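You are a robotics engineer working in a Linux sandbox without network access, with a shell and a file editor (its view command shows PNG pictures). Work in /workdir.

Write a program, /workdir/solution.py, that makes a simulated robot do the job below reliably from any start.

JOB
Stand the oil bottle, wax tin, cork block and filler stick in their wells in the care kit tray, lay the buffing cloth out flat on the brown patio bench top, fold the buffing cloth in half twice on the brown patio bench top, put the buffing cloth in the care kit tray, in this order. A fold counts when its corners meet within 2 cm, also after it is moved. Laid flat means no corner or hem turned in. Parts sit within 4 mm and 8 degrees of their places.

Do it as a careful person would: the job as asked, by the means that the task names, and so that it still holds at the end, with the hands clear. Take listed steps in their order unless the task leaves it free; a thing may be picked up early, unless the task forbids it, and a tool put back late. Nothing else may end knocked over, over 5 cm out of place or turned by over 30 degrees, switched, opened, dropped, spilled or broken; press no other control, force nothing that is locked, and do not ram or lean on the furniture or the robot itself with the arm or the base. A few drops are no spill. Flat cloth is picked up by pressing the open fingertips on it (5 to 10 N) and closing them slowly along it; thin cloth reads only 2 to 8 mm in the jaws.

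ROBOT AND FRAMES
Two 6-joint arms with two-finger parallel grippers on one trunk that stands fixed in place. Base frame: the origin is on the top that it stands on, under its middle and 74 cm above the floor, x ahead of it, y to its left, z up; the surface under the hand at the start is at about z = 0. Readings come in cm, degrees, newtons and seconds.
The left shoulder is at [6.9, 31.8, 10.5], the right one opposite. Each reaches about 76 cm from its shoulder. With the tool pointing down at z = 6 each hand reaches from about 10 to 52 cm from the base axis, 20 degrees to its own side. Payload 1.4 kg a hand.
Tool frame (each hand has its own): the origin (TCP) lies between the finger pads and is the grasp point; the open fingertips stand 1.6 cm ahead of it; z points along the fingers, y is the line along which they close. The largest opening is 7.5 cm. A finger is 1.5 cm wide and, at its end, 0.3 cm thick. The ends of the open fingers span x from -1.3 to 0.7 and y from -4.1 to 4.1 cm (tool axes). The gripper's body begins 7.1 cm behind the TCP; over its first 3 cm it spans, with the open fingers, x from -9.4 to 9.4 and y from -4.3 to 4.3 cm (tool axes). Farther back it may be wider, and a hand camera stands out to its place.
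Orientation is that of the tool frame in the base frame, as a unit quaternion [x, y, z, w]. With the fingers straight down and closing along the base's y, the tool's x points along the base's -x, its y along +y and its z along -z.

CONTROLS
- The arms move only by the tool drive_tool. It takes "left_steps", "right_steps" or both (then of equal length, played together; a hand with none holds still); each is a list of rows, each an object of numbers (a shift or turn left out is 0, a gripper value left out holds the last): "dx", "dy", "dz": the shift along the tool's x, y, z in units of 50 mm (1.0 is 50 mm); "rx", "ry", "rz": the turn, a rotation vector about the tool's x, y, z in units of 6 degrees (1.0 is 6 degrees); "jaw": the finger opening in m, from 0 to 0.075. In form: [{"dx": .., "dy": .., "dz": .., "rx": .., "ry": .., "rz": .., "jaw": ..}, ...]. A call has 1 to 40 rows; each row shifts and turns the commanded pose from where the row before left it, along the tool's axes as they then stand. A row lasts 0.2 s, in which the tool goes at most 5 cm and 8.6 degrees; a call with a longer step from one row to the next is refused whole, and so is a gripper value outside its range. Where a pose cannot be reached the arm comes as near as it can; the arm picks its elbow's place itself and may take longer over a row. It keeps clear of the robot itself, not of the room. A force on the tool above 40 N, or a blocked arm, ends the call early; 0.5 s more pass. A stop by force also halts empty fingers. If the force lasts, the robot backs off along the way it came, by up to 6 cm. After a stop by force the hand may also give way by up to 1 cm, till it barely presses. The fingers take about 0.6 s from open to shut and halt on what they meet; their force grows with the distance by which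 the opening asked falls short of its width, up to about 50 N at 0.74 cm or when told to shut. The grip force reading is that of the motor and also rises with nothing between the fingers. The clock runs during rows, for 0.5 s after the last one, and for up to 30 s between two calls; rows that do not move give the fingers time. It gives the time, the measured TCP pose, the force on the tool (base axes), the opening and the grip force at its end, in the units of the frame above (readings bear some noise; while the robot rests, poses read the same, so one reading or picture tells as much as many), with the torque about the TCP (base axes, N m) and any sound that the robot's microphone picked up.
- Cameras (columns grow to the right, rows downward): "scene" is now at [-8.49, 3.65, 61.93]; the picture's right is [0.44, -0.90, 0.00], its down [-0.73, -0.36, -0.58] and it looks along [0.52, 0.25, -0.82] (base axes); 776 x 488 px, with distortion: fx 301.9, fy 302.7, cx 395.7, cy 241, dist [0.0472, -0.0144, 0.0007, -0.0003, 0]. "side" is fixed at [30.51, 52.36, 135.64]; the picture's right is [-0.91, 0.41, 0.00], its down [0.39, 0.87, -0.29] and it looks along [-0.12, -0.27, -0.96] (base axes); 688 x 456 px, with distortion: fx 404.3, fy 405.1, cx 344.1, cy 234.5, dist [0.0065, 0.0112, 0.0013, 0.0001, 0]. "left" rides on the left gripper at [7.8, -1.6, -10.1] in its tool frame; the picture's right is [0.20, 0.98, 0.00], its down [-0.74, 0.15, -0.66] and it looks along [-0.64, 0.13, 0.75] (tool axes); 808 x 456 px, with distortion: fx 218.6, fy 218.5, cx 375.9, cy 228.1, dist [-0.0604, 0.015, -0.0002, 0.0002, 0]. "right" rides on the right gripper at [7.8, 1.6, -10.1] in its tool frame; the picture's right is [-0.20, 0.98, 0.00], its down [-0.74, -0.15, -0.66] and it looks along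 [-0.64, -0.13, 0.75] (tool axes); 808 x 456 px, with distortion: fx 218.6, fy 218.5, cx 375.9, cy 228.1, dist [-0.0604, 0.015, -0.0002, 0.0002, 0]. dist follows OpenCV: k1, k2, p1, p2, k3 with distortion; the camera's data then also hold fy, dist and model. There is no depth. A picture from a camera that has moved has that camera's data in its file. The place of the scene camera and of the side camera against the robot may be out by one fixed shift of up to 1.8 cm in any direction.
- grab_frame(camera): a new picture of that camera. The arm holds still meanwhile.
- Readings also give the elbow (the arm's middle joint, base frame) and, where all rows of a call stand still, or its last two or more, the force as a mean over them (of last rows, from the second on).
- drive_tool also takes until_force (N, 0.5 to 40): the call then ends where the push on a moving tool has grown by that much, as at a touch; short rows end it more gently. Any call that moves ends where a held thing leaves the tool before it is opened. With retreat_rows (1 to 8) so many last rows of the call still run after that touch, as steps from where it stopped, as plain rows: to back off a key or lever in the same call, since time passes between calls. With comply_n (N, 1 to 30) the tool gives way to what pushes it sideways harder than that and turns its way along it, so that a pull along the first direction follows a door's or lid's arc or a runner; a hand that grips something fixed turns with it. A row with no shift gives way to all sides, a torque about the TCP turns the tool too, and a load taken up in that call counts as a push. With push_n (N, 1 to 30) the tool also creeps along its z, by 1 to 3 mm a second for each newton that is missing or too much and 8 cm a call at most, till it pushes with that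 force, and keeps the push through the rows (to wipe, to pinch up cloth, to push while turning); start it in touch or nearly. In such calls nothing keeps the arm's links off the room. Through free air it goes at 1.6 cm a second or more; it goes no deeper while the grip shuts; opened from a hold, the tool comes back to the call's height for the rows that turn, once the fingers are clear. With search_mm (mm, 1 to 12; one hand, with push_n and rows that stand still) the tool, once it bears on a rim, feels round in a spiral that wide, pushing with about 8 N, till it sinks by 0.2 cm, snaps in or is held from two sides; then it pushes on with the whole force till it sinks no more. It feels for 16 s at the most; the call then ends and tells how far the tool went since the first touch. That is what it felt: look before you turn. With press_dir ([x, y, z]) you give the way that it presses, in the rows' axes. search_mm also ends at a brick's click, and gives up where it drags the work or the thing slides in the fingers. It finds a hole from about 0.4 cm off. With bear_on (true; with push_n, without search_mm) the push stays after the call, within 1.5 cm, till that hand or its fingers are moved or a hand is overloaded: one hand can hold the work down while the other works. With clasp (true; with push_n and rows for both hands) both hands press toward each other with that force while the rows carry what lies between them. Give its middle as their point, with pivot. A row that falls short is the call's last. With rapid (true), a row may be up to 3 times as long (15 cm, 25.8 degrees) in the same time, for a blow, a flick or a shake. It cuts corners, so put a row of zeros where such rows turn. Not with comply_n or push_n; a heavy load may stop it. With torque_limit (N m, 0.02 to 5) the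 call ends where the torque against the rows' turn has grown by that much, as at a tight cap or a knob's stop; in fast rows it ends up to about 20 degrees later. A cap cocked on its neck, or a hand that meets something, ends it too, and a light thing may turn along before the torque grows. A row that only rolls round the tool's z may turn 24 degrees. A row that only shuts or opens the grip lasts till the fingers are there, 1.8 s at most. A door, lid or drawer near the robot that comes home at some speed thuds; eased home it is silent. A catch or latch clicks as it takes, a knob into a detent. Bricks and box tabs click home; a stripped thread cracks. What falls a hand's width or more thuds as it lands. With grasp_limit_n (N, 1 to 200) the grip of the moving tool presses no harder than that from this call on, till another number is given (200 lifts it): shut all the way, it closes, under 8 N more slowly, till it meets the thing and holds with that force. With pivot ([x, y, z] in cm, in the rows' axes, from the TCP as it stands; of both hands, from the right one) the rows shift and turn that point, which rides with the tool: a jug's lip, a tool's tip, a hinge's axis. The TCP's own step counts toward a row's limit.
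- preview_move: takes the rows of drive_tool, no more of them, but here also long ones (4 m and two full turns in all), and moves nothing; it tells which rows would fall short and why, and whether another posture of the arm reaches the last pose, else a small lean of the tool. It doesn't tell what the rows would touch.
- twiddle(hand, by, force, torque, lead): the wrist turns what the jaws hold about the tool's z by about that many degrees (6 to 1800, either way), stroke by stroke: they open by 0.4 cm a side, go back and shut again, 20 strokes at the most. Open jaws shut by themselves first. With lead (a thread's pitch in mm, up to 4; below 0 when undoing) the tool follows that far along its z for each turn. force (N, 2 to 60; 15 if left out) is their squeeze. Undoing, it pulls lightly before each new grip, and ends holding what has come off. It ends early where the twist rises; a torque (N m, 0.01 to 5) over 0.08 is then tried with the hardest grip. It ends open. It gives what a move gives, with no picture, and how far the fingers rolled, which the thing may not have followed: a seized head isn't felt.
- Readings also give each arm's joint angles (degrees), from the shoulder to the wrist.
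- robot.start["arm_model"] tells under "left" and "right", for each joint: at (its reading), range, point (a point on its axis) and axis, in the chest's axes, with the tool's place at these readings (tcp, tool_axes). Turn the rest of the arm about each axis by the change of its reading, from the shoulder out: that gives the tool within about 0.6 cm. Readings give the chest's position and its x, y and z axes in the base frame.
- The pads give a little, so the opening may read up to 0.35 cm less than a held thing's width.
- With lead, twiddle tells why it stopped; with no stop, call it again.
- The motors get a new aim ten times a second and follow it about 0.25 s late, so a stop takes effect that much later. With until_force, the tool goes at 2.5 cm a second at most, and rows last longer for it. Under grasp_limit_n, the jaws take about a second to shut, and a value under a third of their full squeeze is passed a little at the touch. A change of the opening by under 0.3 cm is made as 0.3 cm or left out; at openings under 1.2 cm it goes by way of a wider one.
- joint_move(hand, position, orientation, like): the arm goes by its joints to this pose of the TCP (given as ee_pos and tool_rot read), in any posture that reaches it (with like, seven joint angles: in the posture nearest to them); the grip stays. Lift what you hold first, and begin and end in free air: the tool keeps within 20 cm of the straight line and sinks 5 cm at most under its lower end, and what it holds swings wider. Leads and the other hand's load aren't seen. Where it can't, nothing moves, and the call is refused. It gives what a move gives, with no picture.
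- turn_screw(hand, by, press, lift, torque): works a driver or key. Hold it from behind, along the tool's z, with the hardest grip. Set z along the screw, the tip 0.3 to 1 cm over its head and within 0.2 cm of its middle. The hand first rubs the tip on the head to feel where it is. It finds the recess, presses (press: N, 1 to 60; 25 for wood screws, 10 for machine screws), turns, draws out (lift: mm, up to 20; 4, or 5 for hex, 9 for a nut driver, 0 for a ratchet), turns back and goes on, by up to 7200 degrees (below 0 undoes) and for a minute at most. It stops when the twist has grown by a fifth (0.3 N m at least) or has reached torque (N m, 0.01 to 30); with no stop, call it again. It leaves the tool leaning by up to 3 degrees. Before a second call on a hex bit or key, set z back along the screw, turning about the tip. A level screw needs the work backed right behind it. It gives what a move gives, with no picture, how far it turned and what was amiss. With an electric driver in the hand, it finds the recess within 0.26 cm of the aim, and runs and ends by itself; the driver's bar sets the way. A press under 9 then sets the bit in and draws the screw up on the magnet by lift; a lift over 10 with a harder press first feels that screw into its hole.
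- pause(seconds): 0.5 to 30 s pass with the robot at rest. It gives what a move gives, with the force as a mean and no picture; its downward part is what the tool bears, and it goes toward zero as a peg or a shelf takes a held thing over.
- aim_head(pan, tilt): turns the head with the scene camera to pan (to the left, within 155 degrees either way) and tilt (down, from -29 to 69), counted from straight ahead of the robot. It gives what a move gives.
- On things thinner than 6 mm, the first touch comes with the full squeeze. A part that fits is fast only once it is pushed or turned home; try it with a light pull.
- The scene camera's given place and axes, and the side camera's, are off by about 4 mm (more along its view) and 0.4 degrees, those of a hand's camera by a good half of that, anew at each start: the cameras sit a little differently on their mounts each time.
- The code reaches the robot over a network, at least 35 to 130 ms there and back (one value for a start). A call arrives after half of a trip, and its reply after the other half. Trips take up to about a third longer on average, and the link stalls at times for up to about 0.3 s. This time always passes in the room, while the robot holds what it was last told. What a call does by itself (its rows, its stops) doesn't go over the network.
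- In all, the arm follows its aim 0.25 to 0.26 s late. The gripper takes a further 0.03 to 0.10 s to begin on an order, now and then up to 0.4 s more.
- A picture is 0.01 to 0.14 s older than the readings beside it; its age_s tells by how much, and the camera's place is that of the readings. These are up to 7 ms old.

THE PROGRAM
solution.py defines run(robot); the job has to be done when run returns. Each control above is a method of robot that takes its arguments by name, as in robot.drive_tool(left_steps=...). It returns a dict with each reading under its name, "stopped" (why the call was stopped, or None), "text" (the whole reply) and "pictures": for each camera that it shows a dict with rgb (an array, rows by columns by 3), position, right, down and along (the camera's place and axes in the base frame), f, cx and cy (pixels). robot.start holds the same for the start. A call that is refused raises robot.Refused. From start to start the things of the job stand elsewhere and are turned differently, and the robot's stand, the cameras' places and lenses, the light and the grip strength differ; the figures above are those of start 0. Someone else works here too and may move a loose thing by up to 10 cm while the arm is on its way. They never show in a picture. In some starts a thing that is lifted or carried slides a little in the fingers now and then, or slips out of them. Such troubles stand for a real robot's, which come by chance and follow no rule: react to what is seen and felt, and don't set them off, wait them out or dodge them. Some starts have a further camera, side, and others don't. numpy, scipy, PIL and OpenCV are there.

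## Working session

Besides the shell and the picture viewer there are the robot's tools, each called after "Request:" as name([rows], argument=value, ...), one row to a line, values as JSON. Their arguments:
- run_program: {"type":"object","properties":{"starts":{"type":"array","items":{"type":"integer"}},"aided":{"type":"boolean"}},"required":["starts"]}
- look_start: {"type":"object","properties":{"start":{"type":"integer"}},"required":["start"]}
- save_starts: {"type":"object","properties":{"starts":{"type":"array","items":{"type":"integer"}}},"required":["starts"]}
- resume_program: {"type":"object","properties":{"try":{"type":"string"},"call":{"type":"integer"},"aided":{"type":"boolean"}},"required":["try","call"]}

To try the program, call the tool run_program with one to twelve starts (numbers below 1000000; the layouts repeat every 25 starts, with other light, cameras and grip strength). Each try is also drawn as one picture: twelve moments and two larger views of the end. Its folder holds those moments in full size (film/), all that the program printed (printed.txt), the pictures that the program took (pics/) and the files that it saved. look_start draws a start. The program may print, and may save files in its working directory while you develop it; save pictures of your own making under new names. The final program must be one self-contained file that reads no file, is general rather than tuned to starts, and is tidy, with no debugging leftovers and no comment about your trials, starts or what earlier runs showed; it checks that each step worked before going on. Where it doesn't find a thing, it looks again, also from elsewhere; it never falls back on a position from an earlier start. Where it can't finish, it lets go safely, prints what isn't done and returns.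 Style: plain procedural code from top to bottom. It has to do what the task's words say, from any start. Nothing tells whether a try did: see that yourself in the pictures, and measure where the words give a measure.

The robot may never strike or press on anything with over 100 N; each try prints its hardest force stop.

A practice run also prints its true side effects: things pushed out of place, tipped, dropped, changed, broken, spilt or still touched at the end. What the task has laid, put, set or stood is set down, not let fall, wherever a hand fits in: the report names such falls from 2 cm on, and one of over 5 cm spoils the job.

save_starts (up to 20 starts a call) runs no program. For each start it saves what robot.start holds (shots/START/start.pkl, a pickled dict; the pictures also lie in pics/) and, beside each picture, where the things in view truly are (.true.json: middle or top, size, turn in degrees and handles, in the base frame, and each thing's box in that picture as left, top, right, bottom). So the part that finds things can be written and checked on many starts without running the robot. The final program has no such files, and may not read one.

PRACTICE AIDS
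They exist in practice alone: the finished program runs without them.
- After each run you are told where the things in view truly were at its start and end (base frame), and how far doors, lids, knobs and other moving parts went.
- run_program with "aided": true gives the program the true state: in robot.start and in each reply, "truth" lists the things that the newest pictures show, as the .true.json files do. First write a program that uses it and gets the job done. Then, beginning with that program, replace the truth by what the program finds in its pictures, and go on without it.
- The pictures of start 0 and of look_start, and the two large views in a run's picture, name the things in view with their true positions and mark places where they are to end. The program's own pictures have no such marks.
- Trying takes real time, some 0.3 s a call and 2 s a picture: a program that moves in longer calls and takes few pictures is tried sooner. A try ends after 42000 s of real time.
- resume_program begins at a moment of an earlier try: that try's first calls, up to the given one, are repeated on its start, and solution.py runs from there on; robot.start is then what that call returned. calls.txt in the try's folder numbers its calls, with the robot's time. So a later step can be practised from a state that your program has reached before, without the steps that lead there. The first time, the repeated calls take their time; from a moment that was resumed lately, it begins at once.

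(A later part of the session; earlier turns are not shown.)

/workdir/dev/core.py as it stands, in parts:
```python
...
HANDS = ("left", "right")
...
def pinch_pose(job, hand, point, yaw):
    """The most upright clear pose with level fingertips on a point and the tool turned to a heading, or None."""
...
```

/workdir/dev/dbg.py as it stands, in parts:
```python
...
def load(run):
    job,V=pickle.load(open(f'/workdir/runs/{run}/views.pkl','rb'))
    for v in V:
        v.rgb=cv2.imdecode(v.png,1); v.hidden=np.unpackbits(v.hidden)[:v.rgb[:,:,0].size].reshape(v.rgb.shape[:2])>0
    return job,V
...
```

View /workdir/dev/m1.png

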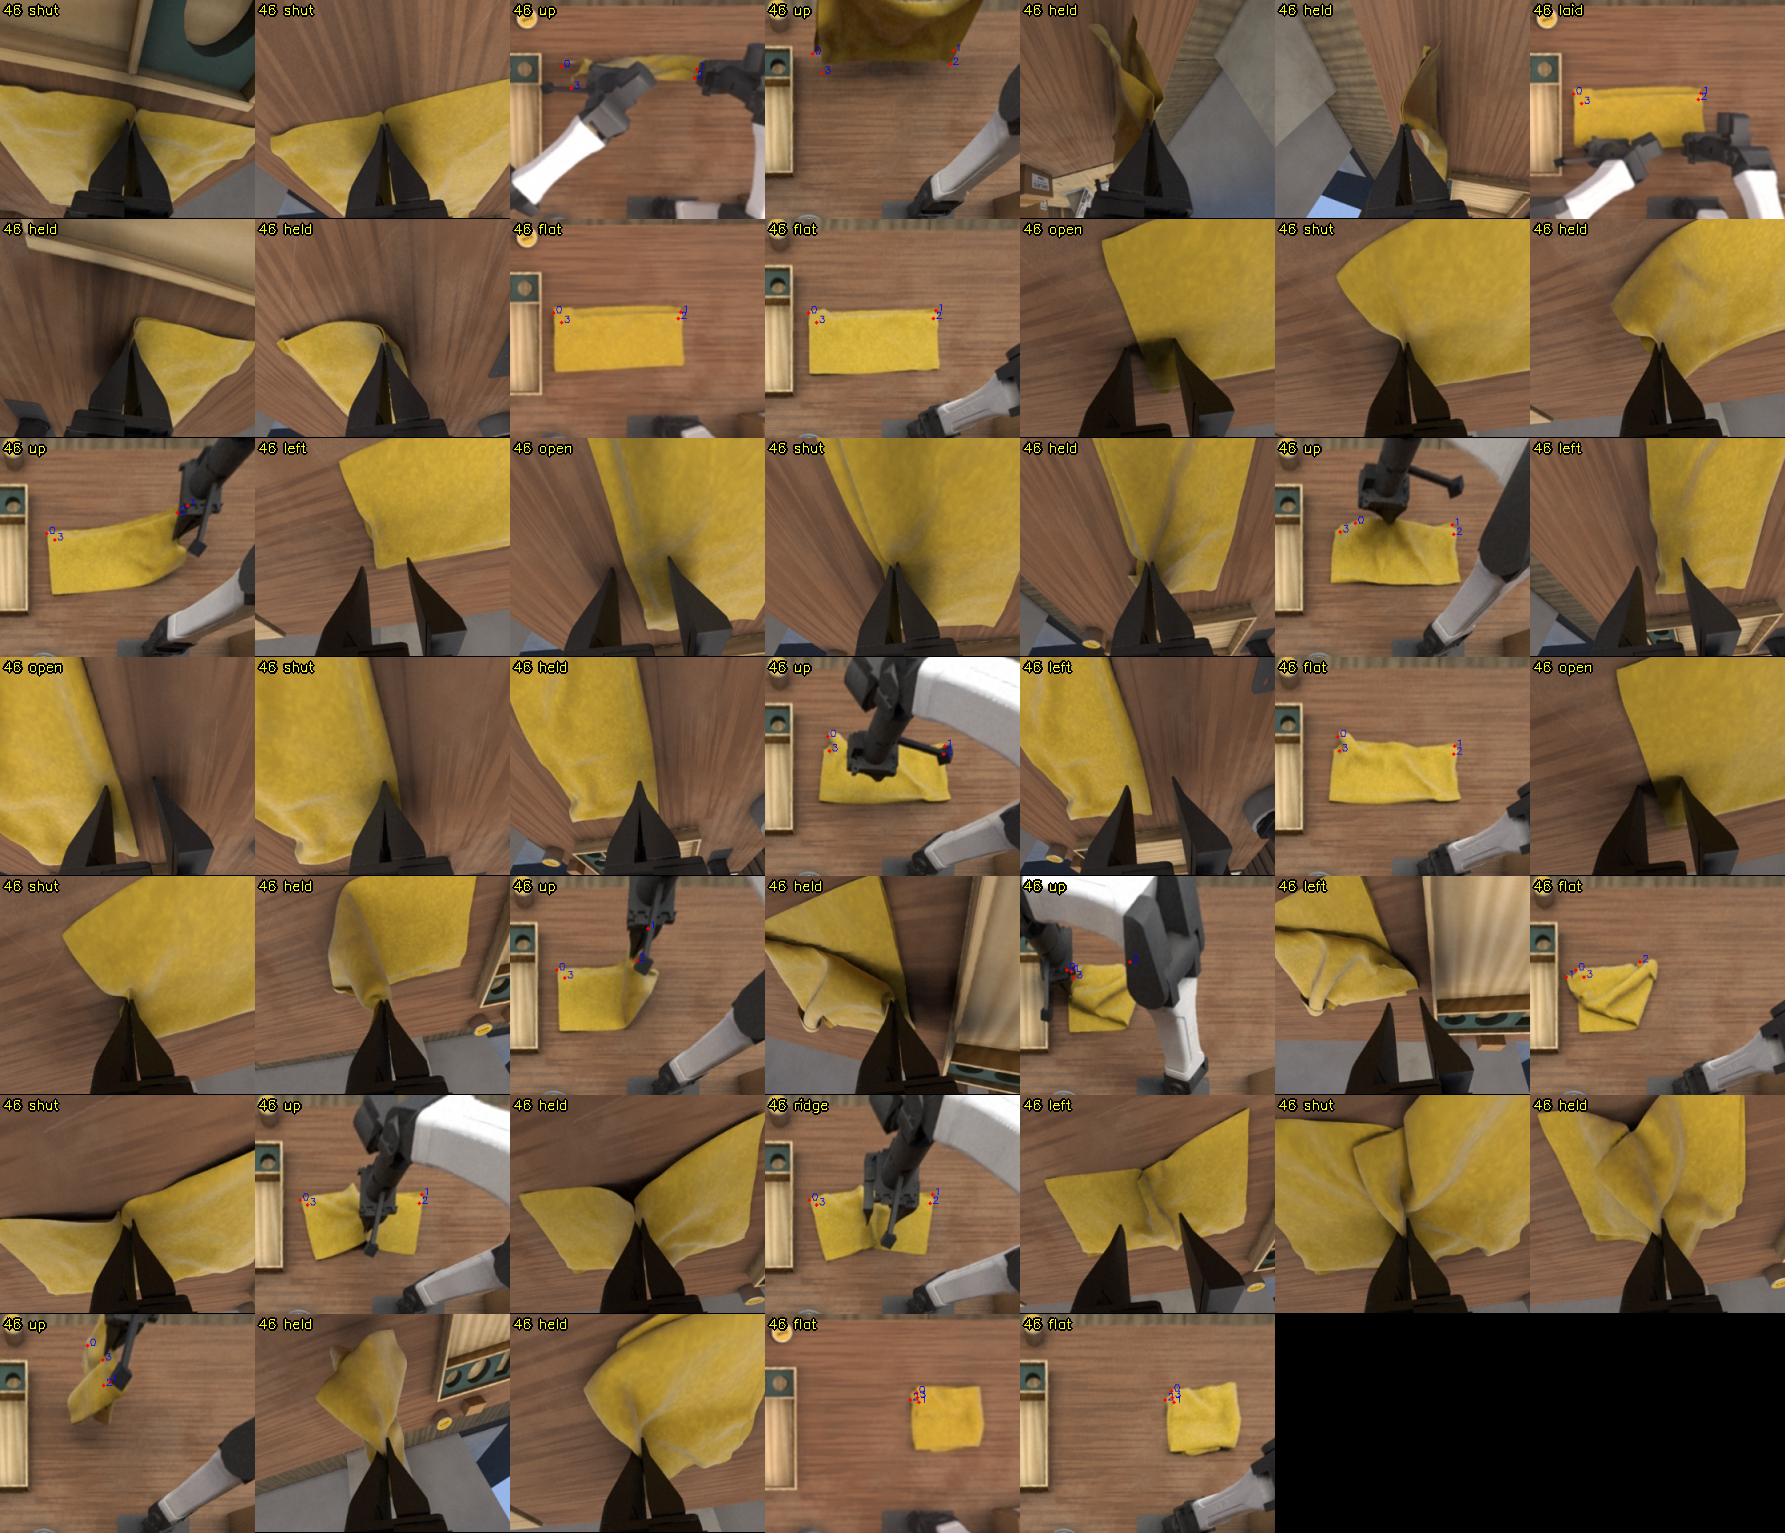

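```bash
cd /workdir/dev && cat > t35.py <<'E'
from dbg import *
job=pickle.load(open('/workdir/runs/033_start3/job_parts.pkl','rb'))
print(job.tray[0],job.errors)
for hand in HANDS:
  for yaw in (0,45,90,-45,-90):
    print(hand,yaw)
    for y in (-3,-7,-12,-20,-28,-36,-42,-48):
        s=''
        for x in range(10,64,2):
            p=pinch_pose(job,hand,np.array([x,y],float),yaw)
            s+=' ..' if p is None else ' %2d'%round(math.degrees(math.acos(min(1,-p[1][2,2]))))
        if s.strip(' .'): print('%4d'%y,s)
    print('    ',''.join(' %2d'%x for x in range(10,64,2)))
E
python3 t35.py; grep -n "def ground_level" -A12 src/*.py
```

```text
[32.57 22.01  0.  ] {'left': array([ 0.23,  0.29, -2.64,  2.91, -1.56,  8.1 ,  0.16,  0.94, -1.11, -0.01, -0.22, -0.15, -0.26, -0.49,  0.12]), 'right': array([ 0.53, -0.12,  0.69, -0.67, -2.32,  0.65, -0.39,  0.48, -0.08,  0.03, -0.02, -0.66,  0.42, -0.5 ,  0.03])}
left 0
  -3  24 16  4  0  0  0  0  0  0  0  0  0  0  4  8  8 12 16 20 24 28 32 36 40 .. .. ..
  -7   0  0  0  0  0  0  0  0  0  0  0  4  8 12 16 16 20 24 28 32 36 40 .. .. .. .. ..
 -12   0  0  0  0  0  0  0  4  8 12 16 16 20 24 28 32 36 40 40 .. .. .. .. .. .. .. ..
      10 12 14 16 18 20 22 24 26 28 30 32 34 36 38 40 42 44 46 48 50 52 54 56 58 60 62
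left 45
  -3   8  0  0  0  0  0  0  0  0  0  0  0  0  0  0 .. .. .. .. .. .. .. .. .. .. .. ..
  -7  12  4  0  0  0  0  0  0  0  0  0  0  0  8 .. .. .. .. .. .. .. .. .. .. .. .. ..
 -12  16  8  0  0  0  0  0  0  0  0  4 12 32 .. .. .. .. .. .. .. .. .. .. .. .. .. ..
 -20  .. 20  8  8  8 12 16 20 24 36 .. .. .. .. .. .. .. .. .. .. .. .. .. .. .. .. ..
 -28  .. .. 32 36 .. .. .. .. .. .. .. .. .. .. .. .. .. .. .. .. .. .. .. .. .. .. ..
      10 12 14 16 18 20 22 24 26 28 30 32 34 36 38 40 42 44 46 48 50 52 54 56 58 60 62
left 90
      10 12 14 16 18 20 22 24 26 28 30 32 34 36 38 40 42 44 46 48 50 52 54 56 58 60 62
left -45
  -3  .. ..  8  0  0  0  0  0  0  0  0  0  4  4  8  8 12 16 20 24 24 28 32 36 40 .. ..
  -7  .. ..  4  0  0  0  0  0  0  4  4  8  8 12 12 16 20 20 24 28 32 32 36 40 .. .. ..
 -12   0  0  0  4  4  4  4  8  8 12 12 16 16 20 20 24 28 28 32 36 36 40 .. .. .. .. ..
 -20  16 20 20 20 20 20 24 24 24 28 28 28 32 32 36 36 40 .. .. .. .. .. .. .. .. .. ..
 -28  40 40 40 40 40 40 40 40 .. .. .. .. .. .. .. .. .. .. .. .. .. .. .. .. .. .. ..
      10 12 14 16 18 20 22 24 26 28 30 32 34 36 38 40 42 44 46 48 50 52 54 56 58 60 62
left -90
  -3  12  0  0  0  0  0  0  0  0  0  0  0  0  4  8  8 12 16 .. .. .. .. .. .. .. .. ..
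  -7   0  0  0  0  0  0  0  0  0  4  4  4  8 12 12 16 20 24 32 36 .. .. .. .. .. .. ..
 -12   0  4  4  4  4  4  4  8  8 12 12 16 16 20 24 28 32 36 40 .. .. .. .. .. .. .. ..
 -20  16 16 16 20 20 20 20 24 24 28 28 32 32 36 40 .. .. .. .. .. .. .. .. .. .. .. ..
 -28  32 32 32 36 36 36 36 40 40 .. .. .. .. .. .. .. .. .. .. .. .. .. .. .. .. .. ..
      10 12 14 16 18 20 22 24 26 28 30 32 34 36 38 40 42 44 46 48 50 52 54 56 58 60 62
right 0
  -3  28 20  8  0  0  0  0  0  0  0  0  0  0  0  0  0  4  8 12 12 20 24 28 32 36 40 ..
  -7  24 12  4  0  0  0  0  0  0  0  0  0  0  0  0  0  0  4  8  8 12 16 20 24 28 32 36
 -12   0  0  0  0  0  0  0  0  0  0  0  0  0  0  0  0  0  0  4  8  8 12 16 20 24 28 32
 -20   0  0  0  0  0  0  0  0  0  0  0  0  0  0  0  0  0  0  0  4  4  8 12 16 20 24 28
 -28   0  0  0  0  0  0  0  0  0  0  0  0  0  0  0  0  0  0  0  0  4  8 12 16 20 24 28
 -36   0  0  0  0  0  0  0  0  0  0  0  0  0  0  0  0  0  0  0  0  4  8 12 16 20 24 28
 -42   0  0  0  0  0  0  0  0  0  0  0  0  0  0  0  0  0  0  0  4  8  8 12 16 24 28 32
 -48   0  0  0  0  0  0  0  0  0  0  0  0  0  0  0  0  0  0  4  8  8 12 16 20 28 32 36
      10 12 14 16 18 20 22 24 26 28 30 32 34 36 38 40 42 44 46 48 50 52 54 56 58 60 62
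right 45
  -3  ..  0  0  0  0  0  0  0  0  0  0  0  0  0  0  4  4  8 12 12 16 20 24 28 32 36 40
  -7   0  0  0  0  0  0  0  0  0  0  0  0  0  0  0  0  0  4  8  8 12 16 20 24 28 32 40
 -12   0  0  0  0  0  0  0  0  0  0  0  0  0  0  0  0  0  0  4  8  8 12 16 20 28 32 36
 -20   0  0  0  0  0  0  0  0  0  0  0  0  0  0  0  0  0  0  0  0  4  8 12 16 24 28 32
 -28   0  0  0  0  0  0  0  0  0  0  0  0  0  0  0  0  0  0  0  0  4  8 12 16 20 28 32
 -36   0  0  0  0  0  0  0  0  0  0  0  0  0  0  0  0  0  0  0  0  4  8 12 16 24 32 40
 -42   0  0  0  0  0  0  0  0  0  0  0  0  0  0  0  0  0  0  0  0  4 12 16 24 32 40 ..
 -48   0  0  0  0  0  0  0  0  0  0  0  0  0  0  0  0  0  0  0  4 12 20 28 36 .. .. ..
      10 12 14 16 18 20 22 24 26 28 30 32 34 36 38 40 42 44 46 48 50 52 54 56 58 60 62
right 90
  -3  ..  0  0  0  0  0  0  0  0  0  0  0  0  0  0  0  4  8 12 16 24 32 40 .. .. .. ..
  -7  32  0  0  0  0  0  0  0  0  0  0  0  0  0  0  0  0  0  4 12 16 24 36 .. .. .. ..
 -12   4  0  0  0  0  0  0  0  0  0  0  0  0  0  0  0  0  0  0  4 12 20 28 .. .. .. ..
 -20   0  0  0  0  0  0  0  0  0  0  0  0  0  0  0  0  0  0  0  0  0  8 28 .. .. .. ..
 -28   0  0  0  0  0  0  0  0  0  0  0  0  0  0  0  0  0  0  0  0  0  0 .. .. .. .. ..
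 -36  36 12  0  0  0  0  0  0  0  0  0  0  0  0  0  0  0  0  0  0  0  0 20 .. .. .. ..
 -42  24 20 16 16 12  8  4  4  0  0  0  0  0  0  0  0  0  0  0  0  0  0 12 32 .. .. ..
 -48  .. .. .. .. 36 32 28 24 24 20 16 12  8  8  4  0  0  0  0  0  0  8 16 24 .. .. ..
      10 12 14 16 18 20 22 24 26 28 30 32 34 36 38 40 42 44 46 48 50 52 54 56 58 60 62
right -45
  -3  20  4  0  0  0  0  0  0  0  0  0  0  0  0  0  0  0  4 16 .. .. .. .. .. .. .. ..
  -7  16  8  0  0  0  0  0  0  0  0  0  0  0  0  0  0  0  0  4 12 20 32 40 .. .. .. ..
 -12   0  0  0  0  0  0  0  0  0  0  0  0  0  0  0  0  0  0  0  4 12 16 24 32 .. .. ..
 -20   0  0  0  0  0  0  0  0  0  0  0  0  0  0  0  0  0  0  0  0  4  8 16 20 28 36 40
 -28   0  0  0  0  0  0  0  0  0  0  0  0  0  0  0  0  0  0  0  0  4  8 12 16 20 28 36
 -36   0  0  0  0  0  0  0  0  0  0  0  0  0  0  0  0  0  0  0  0  4  8 12 16 20 28 32
 -42   0  0  0  0  0  0  0  0  0  0  0  0  0  0  0  0  0  0  0  4  8  8 12 20 24 28 32
 -48   0  0  0  0  0  0  0  0  0  0  0  0  0  0  0  0  0  0  4  8  8 12 16 24 28 32 36
      10 12 14 16 18 20 22 24 26 28 30 32 34 36 38 40 42 44 46 48 50 52 54 56 58 60 62
right -90
  -3  .. .. .. .. .. .. .. .. .. .. .. .. .. .. .. .. .. .. 32 24 20 16 20 32 .. .. ..
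  -7  .. .. .. .. .. .. .. .. .. .. .. 36 32 28 24 20 16 12  8  8  4  8 16 28 .. .. ..
 -12  .. .. .. 36 32 32 28 24 20 16 16 12  8  4  4  0  0  0  0  0  0  4 12 24 .. .. ..
 -20  .. 12  8  4  4  0  0  0  0  0  0  0  0  0  0  0  0  0  0  0  0  0 12 .. .. .. ..
 -28  20  0  0  0  0  0  0  0  0  0  0  0  0  0  0  0  0  0  0  0  0  0 .. .. .. .. ..
 -36   0  0  0  0  0  0  0  0  0  0  0  0  0  0  0  0  0  0  0  0  0  4 .. .. .. .. ..
 -42   0  0  0  0  0  0  0  0  0  0  0  0  0  0  0  0  0  0  0  0  4 12 28 .. .. .. ..
 -48   0  0  0  0  0  0  0  0  0  0  0  0  0  0  0  0  0  0  0  4 12 20 28 .. .. .. ..
      10 12 14 16 18 20 22 24 26 28 30 32 34 36 38 40 42 44 46 48 50 52 54 56 58 60 62
src/60_part_sight.py:62:def ground_level(job, points):
src/60_part_sight.py-63-    """The height of what lies under points: the bench, the tray's floor, its rack or its walls."""
src/60_part_sight.py-64-    local = place_points(invert(job.tray), points)
src/60_part_sight.py-65-    return np.select([inside(BAY_HALF, BAY_CENTRE, local), inside(RACK_HALF, RACK_CENTRE, local), inside(TRAY_HALF, (0, 0), local)],
src/60_part_sight.py-66-                     [TRAY_FLOOR, RACK_TOP, TRAY_HEIGHT], 0.0)
src/60_part_sight.py-67-
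src/60_part_sight.py-68-
src/60_part_sight.py-69-def in_sight(job, view, points):
src/60_part_sight.py-70-    """Which points show in a picture, hidden neither by the hand nor by the tray."""
src/60_part_sight.py-71-    eye, level = view.pose[0], ground_level(job, points)
src/60_part_sight.py-72-    at_rim = eye + (points - eye) * ((TRAY_HEIGHT - eye[2]) / np.minimum(points[..., 2:] - eye[2], -1e-3))
src/60_part_sight.py-73-    clear = (points[..., 2] > TRAY_HEIGHT) | ((ground_level(job, at_rim) == level) & ((points[..., 2] > level) | (level < 1)))
src/60_part_sight.py-74-    return visible(view, project(view, points)) & clear
```

```bash
cd /workdir/dev && grep -ln "class " *.py; grep -n "class Fake" -A28 t*.py | head -80; cat ed.py; cat src/30_tray.py | sed -n 1,157p
```

```text
core.py
dbg.py
lib0.py
"""edit helpers"""
def sub(f,a,b):
    f='/workdir/dev/src/'+f if '/' not in f else f
    s=open(f).read(); assert s.count(a)>=1,(f,a); open(f,'w').write(s.replace(a,b))
def span(f,a,b,new):
    """replace from the start of a up to the start of b (None: the end)"""
    f='/workdir/dev/src/'+f if '/' not in f else f
    s=open(f).read(); i=s.index(a); j=s.index(b,i+1) if b else len(s); open(f,'w').write(s[:i]+new+s[j:])
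# --------------------------------------------------------------------------- the tray


def outline(size, centre=(0.0, 0.0), spacing=0.45):
    """Points and outward normals round a circle (size is a radius) or a rectangle (two half sides)."""
    if len(size) == 1:
        angles = np.linspace(0, 2 * np.pi, max(16, int(2 * np.pi * size[0] / spacing)), endpoint=False)
        normals = np.c_[np.cos(angles), np.sin(angles)]
        return centre + normals * size[0], normals
    points, normals = [], []
    for normal in np.array([(1, 0), (0, 1), (-1, 0), (0, -1)], float):
        half = abs(normal[::-1] @ size) - 0.25
        for t in np.linspace(-half, half, int(2 * half / spacing) + 2):
            points.append(centre + normal * size + t * normal[::-1])
            normals.append(normal)
    return np.array(points), np.array(normals)


def inside(size, centre, points, margin=0.0):
    offset = points[..., :2] - centre
    if len(size) == 1:
        return np.linalg.norm(offset, axis=-1) < size[0] - margin
    return np.all(np.abs(offset) < np.array(size) - margin, axis=-1)


def in_wells(points, margin):
    return np.any([inside(part.well, part.seat, points, margin) for part in PARTS], axis=0)


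def tray_edges(eye):
    """The tray's edges as seen from a point in its own frame: points, normals and brightness steps."""
    groups = [("outer", TRAY_HEIGHT, 1, *outline(TRAY_HALF, spacing=0.7)),
              ("bay", TRAY_HEIGHT, -1, *outline(BAY_HALF, BAY_CENTRE, 0.7)),
              ("rack", TRAY_HEIGHT, -1, *outline(RACK_HALF, RACK_CENTRE, 0.6))]
    for part in PARTS:
        groups += [(kind, z, -1, *outline(part.well, part.seat)) for kind, z in (("lip", RACK_TOP), ("foot", TRAY_FLOOR))]
    kinds = np.concatenate([[kind] * len(xy) for kind, _, _, xy, _ in groups])
    points = np.concatenate([np.c_[xy, np.full(len(xy), z)] for _, z, _, xy, _ in groups])
    normals = np.concatenate([np.c_[n * way, np.zeros(len(n))] for _, _, way, _, n in groups])

    def sight_at(z):
        return eye + (points - eye) * ((z - eye[2]) / (points[:, 2] - eye[2]))[:, None]

    slant = ((eye - points) * normals).sum(1) / (eye[2] - points[:, 2])
    three_pixels = np.linalg.norm(points - eye, axis=1) / 75
    wall_shows = slant * (RACK_TOP - TRAY_FLOOR) > three_pixels
    over_rim = inside(RACK_HALF, RACK_CENTRE, sight_at(TRAY_HEIGHT), 0.2)
    signs = np.zeros(len(points))
    signs[(kinds == "outer") | (kinds == "rack")] = -1
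    signs[(kinds == "bay") & (slant * (TRAY_HEIGHT - TRAY_FLOOR) > three_pixels)] = -1
    signs[(kinds == "lip") & over_rim & wall_shows] = -1
    signs[(kinds == "lip") & over_rim & (slant < 0) & in_wells(sight_at(TRAY_FLOOR), 0.15)] = 1
    signs[(kinds == "foot") & over_rim & wall_shows & in_wells(sight_at(RACK_TOP), 0.15)] = 1
    return points, normals, signs


def greenness(view):
    """How much greener than red each pixel is: high on the rack, low on wood, whatever the light."""
    r, g, _ = cv2.split(smooth(view, 1.2))
    return np.log((g + 12) / (r + 12))


def looks_green(points, eye):
    """Which points at the height of the rack's top show its green to an eye, all in the tray's frame."""
    at_rim = eye + (points - eye) * (TRAY_HEIGHT - eye[2]) / (RACK_TOP - eye[2])
    return inside(RACK_HALF, RACK_CENTRE, points) & inside(RACK_HALF, RACK_CENTRE, at_rim) & ~in_wells(points, 0)


def aim_at_rack(view, tray, reach, twists=(0,)):
    """Turn the view's pose so that the rack's pattern falls on the green in the picture.

    The pattern is tried up to reach pixels off, and with each twist about the line of sight.
    """
    points = grid_points((5, 19.5), (-15.5, 15.5), 0.6, RACK_TOP).reshape(-1, 3)
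    green = looks_green(points, place_points(invert(tray), view.pose[0]))
    points = place_points(tray, points)
    image = greenness(view)
    image = cv2.GaussianBlur(np.clip(image - np.median(image), -0.1, 0.4) * ~view.hidden, (0, 0), 2)
    shifts = np.mgrid[-reach:reach + 1:3, -reach:reach + 1:3].reshape(2, -1).T
    middle = np.clip(np.median(project(view, points[green]), axis=0), 0, view.rgb.shape[1::-1])
    expected, guesses = unit(rays(view, middle)), []
    for twist in twists:
        pose = nudge(view.pose, np.r_[0, 0, 0, expected * twist])
        scores = sample(image, project(view, points, pose) + shifts[:, None]) @ (green - green.mean())
        guesses.append((scores.max(), twist, shifts[scores.argmax()]))
    _, twist, shift = max(guesses, key=lambda guess: guess[0])
    for turn in (np.degrees(np.cross(unit(rays(view, middle + shift)), expected)), expected * twist):
        view.pose = nudge(view.pose, np.r_[0, 0, 0, turn])


def fit_view(view, image, edges, spread, reaches):
    """Move the view's pose till level edges match the image; gives the matches and their share, or None.

    edges gives their points, normals and signs for the camera's place; spread is how far (cm, degrees) it may be out.
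    """
    first, change, weights = view.pose, np.zeros(6), 1 / np.repeat(spread, 3)
    for reach in reaches:
        points, normals, signs = edges(view.pose[0])
        found, pixels, across = find_edges(view, image, points, np.cross(normals, UP), normals, signs, reach)
        if len(found) < 30:
            return None

        def misfit(x):
            return np.r_[((project(view, points[found], nudge(first, x)) - pixels) * across).sum(1), x * weights]

        fit = least_squares(misfit, change, loss="cauchy", f_scale=reach / 5, max_nfev=15)
        change, view.pose = fit.x, nudge(first, fit.x)
    agree = np.abs(fit.fun[:-6]) < 0.4 * reaches[-1]
    return SimpleNamespace(view=view, points=points[found][agree], pixels=pixels[agree], across=across[agree],
                           share=agree.sum() / np.count_nonzero((signs != 0) & visible(view, project(view, points))))


def fit_to_tray(view, tray, spread=(1.0, 2.0), reaches=(10, 7, 5, 3, 2)):
    """Move the view's pose till the tray matches the picture; gives the matches, or None if too few agree."""
    def edges(eye):
        points, normals, signs = tray_edges(place_points(invert(tray), eye))
        return place_points(tray, points), normals @ tray[1].T, signs

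    match = fit_view(view, smooth(view, 0.7).mean(2), edges, spread, reaches)
    if not match or len(match.points) < 60 or match.share < 0.5:
        return None
    match.points = place_points(invert(tray), match.points)
    return match


def spot_tray(view):
    """The tray's pose, from its green rack and its edges, or None."""
    ground = grid_points((-10, 80), (-80, 80), 0.5, RACK_TOP)
    image = greenness(view)
    plan = sample(image, project(view, ground), float(np.median(image)))
    patch = grid_points((-14, 14), (-14, 14), 0.5, RACK_TOP)
    guesses = []
    for yaw in range(-180, 180, 4):
        points = patch @ rot_z(yaw) + at_height(RACK_CENTRE, 0)
        pattern = looks_green(points, at_height(RACK_CENTRE, 100)).astype(np.float32)
        near = inside(np.add(RACK_HALF, 1.8), RACK_CENTRE, points)
        scores = cv2.filter2D(plan, -1, (pattern - pattern[near].mean()) * near)
        guesses.append((scores.max(), yaw, ground.reshape(-1, 3)[scores.argmax()]))
    seen_from = view.pose
    for _, yaw, centre in sorted(guesses, key=lambda guess: -guess[0])[:10]:
        tray = (at_height(centre, 0) - rot_z(yaw) @ at_height(RACK_CENTRE, 0), rot_z(yaw))
        match = fit_to_tray(view, tray, (1.0, 1.0), (6, 4, 3, 2))
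        view.pose = seen_from
        if match:
            return tray_in_view(match, tray)
    return None


def tray_in_view(match, tray):
    """The pose on the bench at which the tray explains the matched edges, the camera staying put."""
    def moved(x):
        return nudge(tray, np.array([x[0], x[1], 0, 0, 0, x[2]]))

    def misfit(x):
        return ((project(match.view, place_points(moved(x), match.points)) - match.pixels) * match.across).sum(1)

    return moved(least_squares(misfit, np.zeros(3), loss="soft_l1").x)
```

```bash
cd /workdir && ls runs/033_start3 runs/033_start3/pics | head -40; ls runs/041*/ runs/041*/pics | head -30; du -sh runs; df -h . | tail -1; free -m; cat dev/mont.py
```

```text
runs/033_start3:
calls.txt
film
film.png
job_cal.pkl
job_parts.pkl
log.txt
pics
printed.txt
solution.py
views.pkl

runs/033_start3/pics:
000_left.json
000_left.png
000_right.json
000_right.png
000_scene.json
000_scene.png
000_side.json
000_side.png
005_scene.json
005_scene.png
008_left.json
008_left.png
012_left.json
012_left.png
016_left.json
016_left.png
020_left.json
020_left.png
023_left.json
023_left.png
029_right.json
029_right.png
032_right.json
032_right.png
036_right.json
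036_right.png
040_right.json
runs/041_start3/:
calls.txt
film
film.png
log.txt
pics
printed.txt
solution.py
views.pkl

runs/041_start3/pics:
322_scene.json
322_scene.png
323_scene.json
323_scene.png
328_right.json
328_right.png
330_right.json
330_right.png
332_right.json
332_right.png
334_right.json
334_right.png
338_right.json
338_right.png
344_right.json
344_right.png
346_right.json
346_right.png
348_right.json
2.8G	runs
/dev/vda        252G  4.4G   77G   6% /
               total        used        free      shared  buff/cache   available
Mem:            3984         337        3686          13         169        3646
Swap:              0           0           0
import sys, cv2, numpy as np
def mont(files,cols,scale,out,labels=None):
    ims=[cv2.imread(f) if isinstance(f,str) else f for f in files]
    ims=[cv2.resize(i,None,fx=scale,fy=scale,interpolation=cv2.INTER_AREA if scale<1 else cv2.INTER_CUBIC) for i in ims]
    h=max(i.shape[0] for i in ims); w=max(i.shape[1] for i in ims)
    rows=(len(ims)+cols-1)//cols
    o=np.zeros((rows*h,cols*w,3),np.uint8)
    for k,i in enumerate(ims):
        r,c=divmod(k,cols); o[r*h:r*h+i.shape[0],c*w:c*w+i.shape[1]]=i
        lab=labels[k] if labels else (files[k].split('/')[-1] if isinstance(files[k],str) else str(k))
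        cv2.putText(o,str(lab),(c*w+3,r*h+14),0,0.45,(0,0,0),3);cv2.putText(o,str(lab),(c*w+3,r*h+14),0,0.45,(0,255,255),1)
    cv2.imwrite(out,o)
if __name__=='__main__':
    mont(sys.argv[4:],int(sys.argv[2]),float(sys.argv[3]),sys.argv[1])
```

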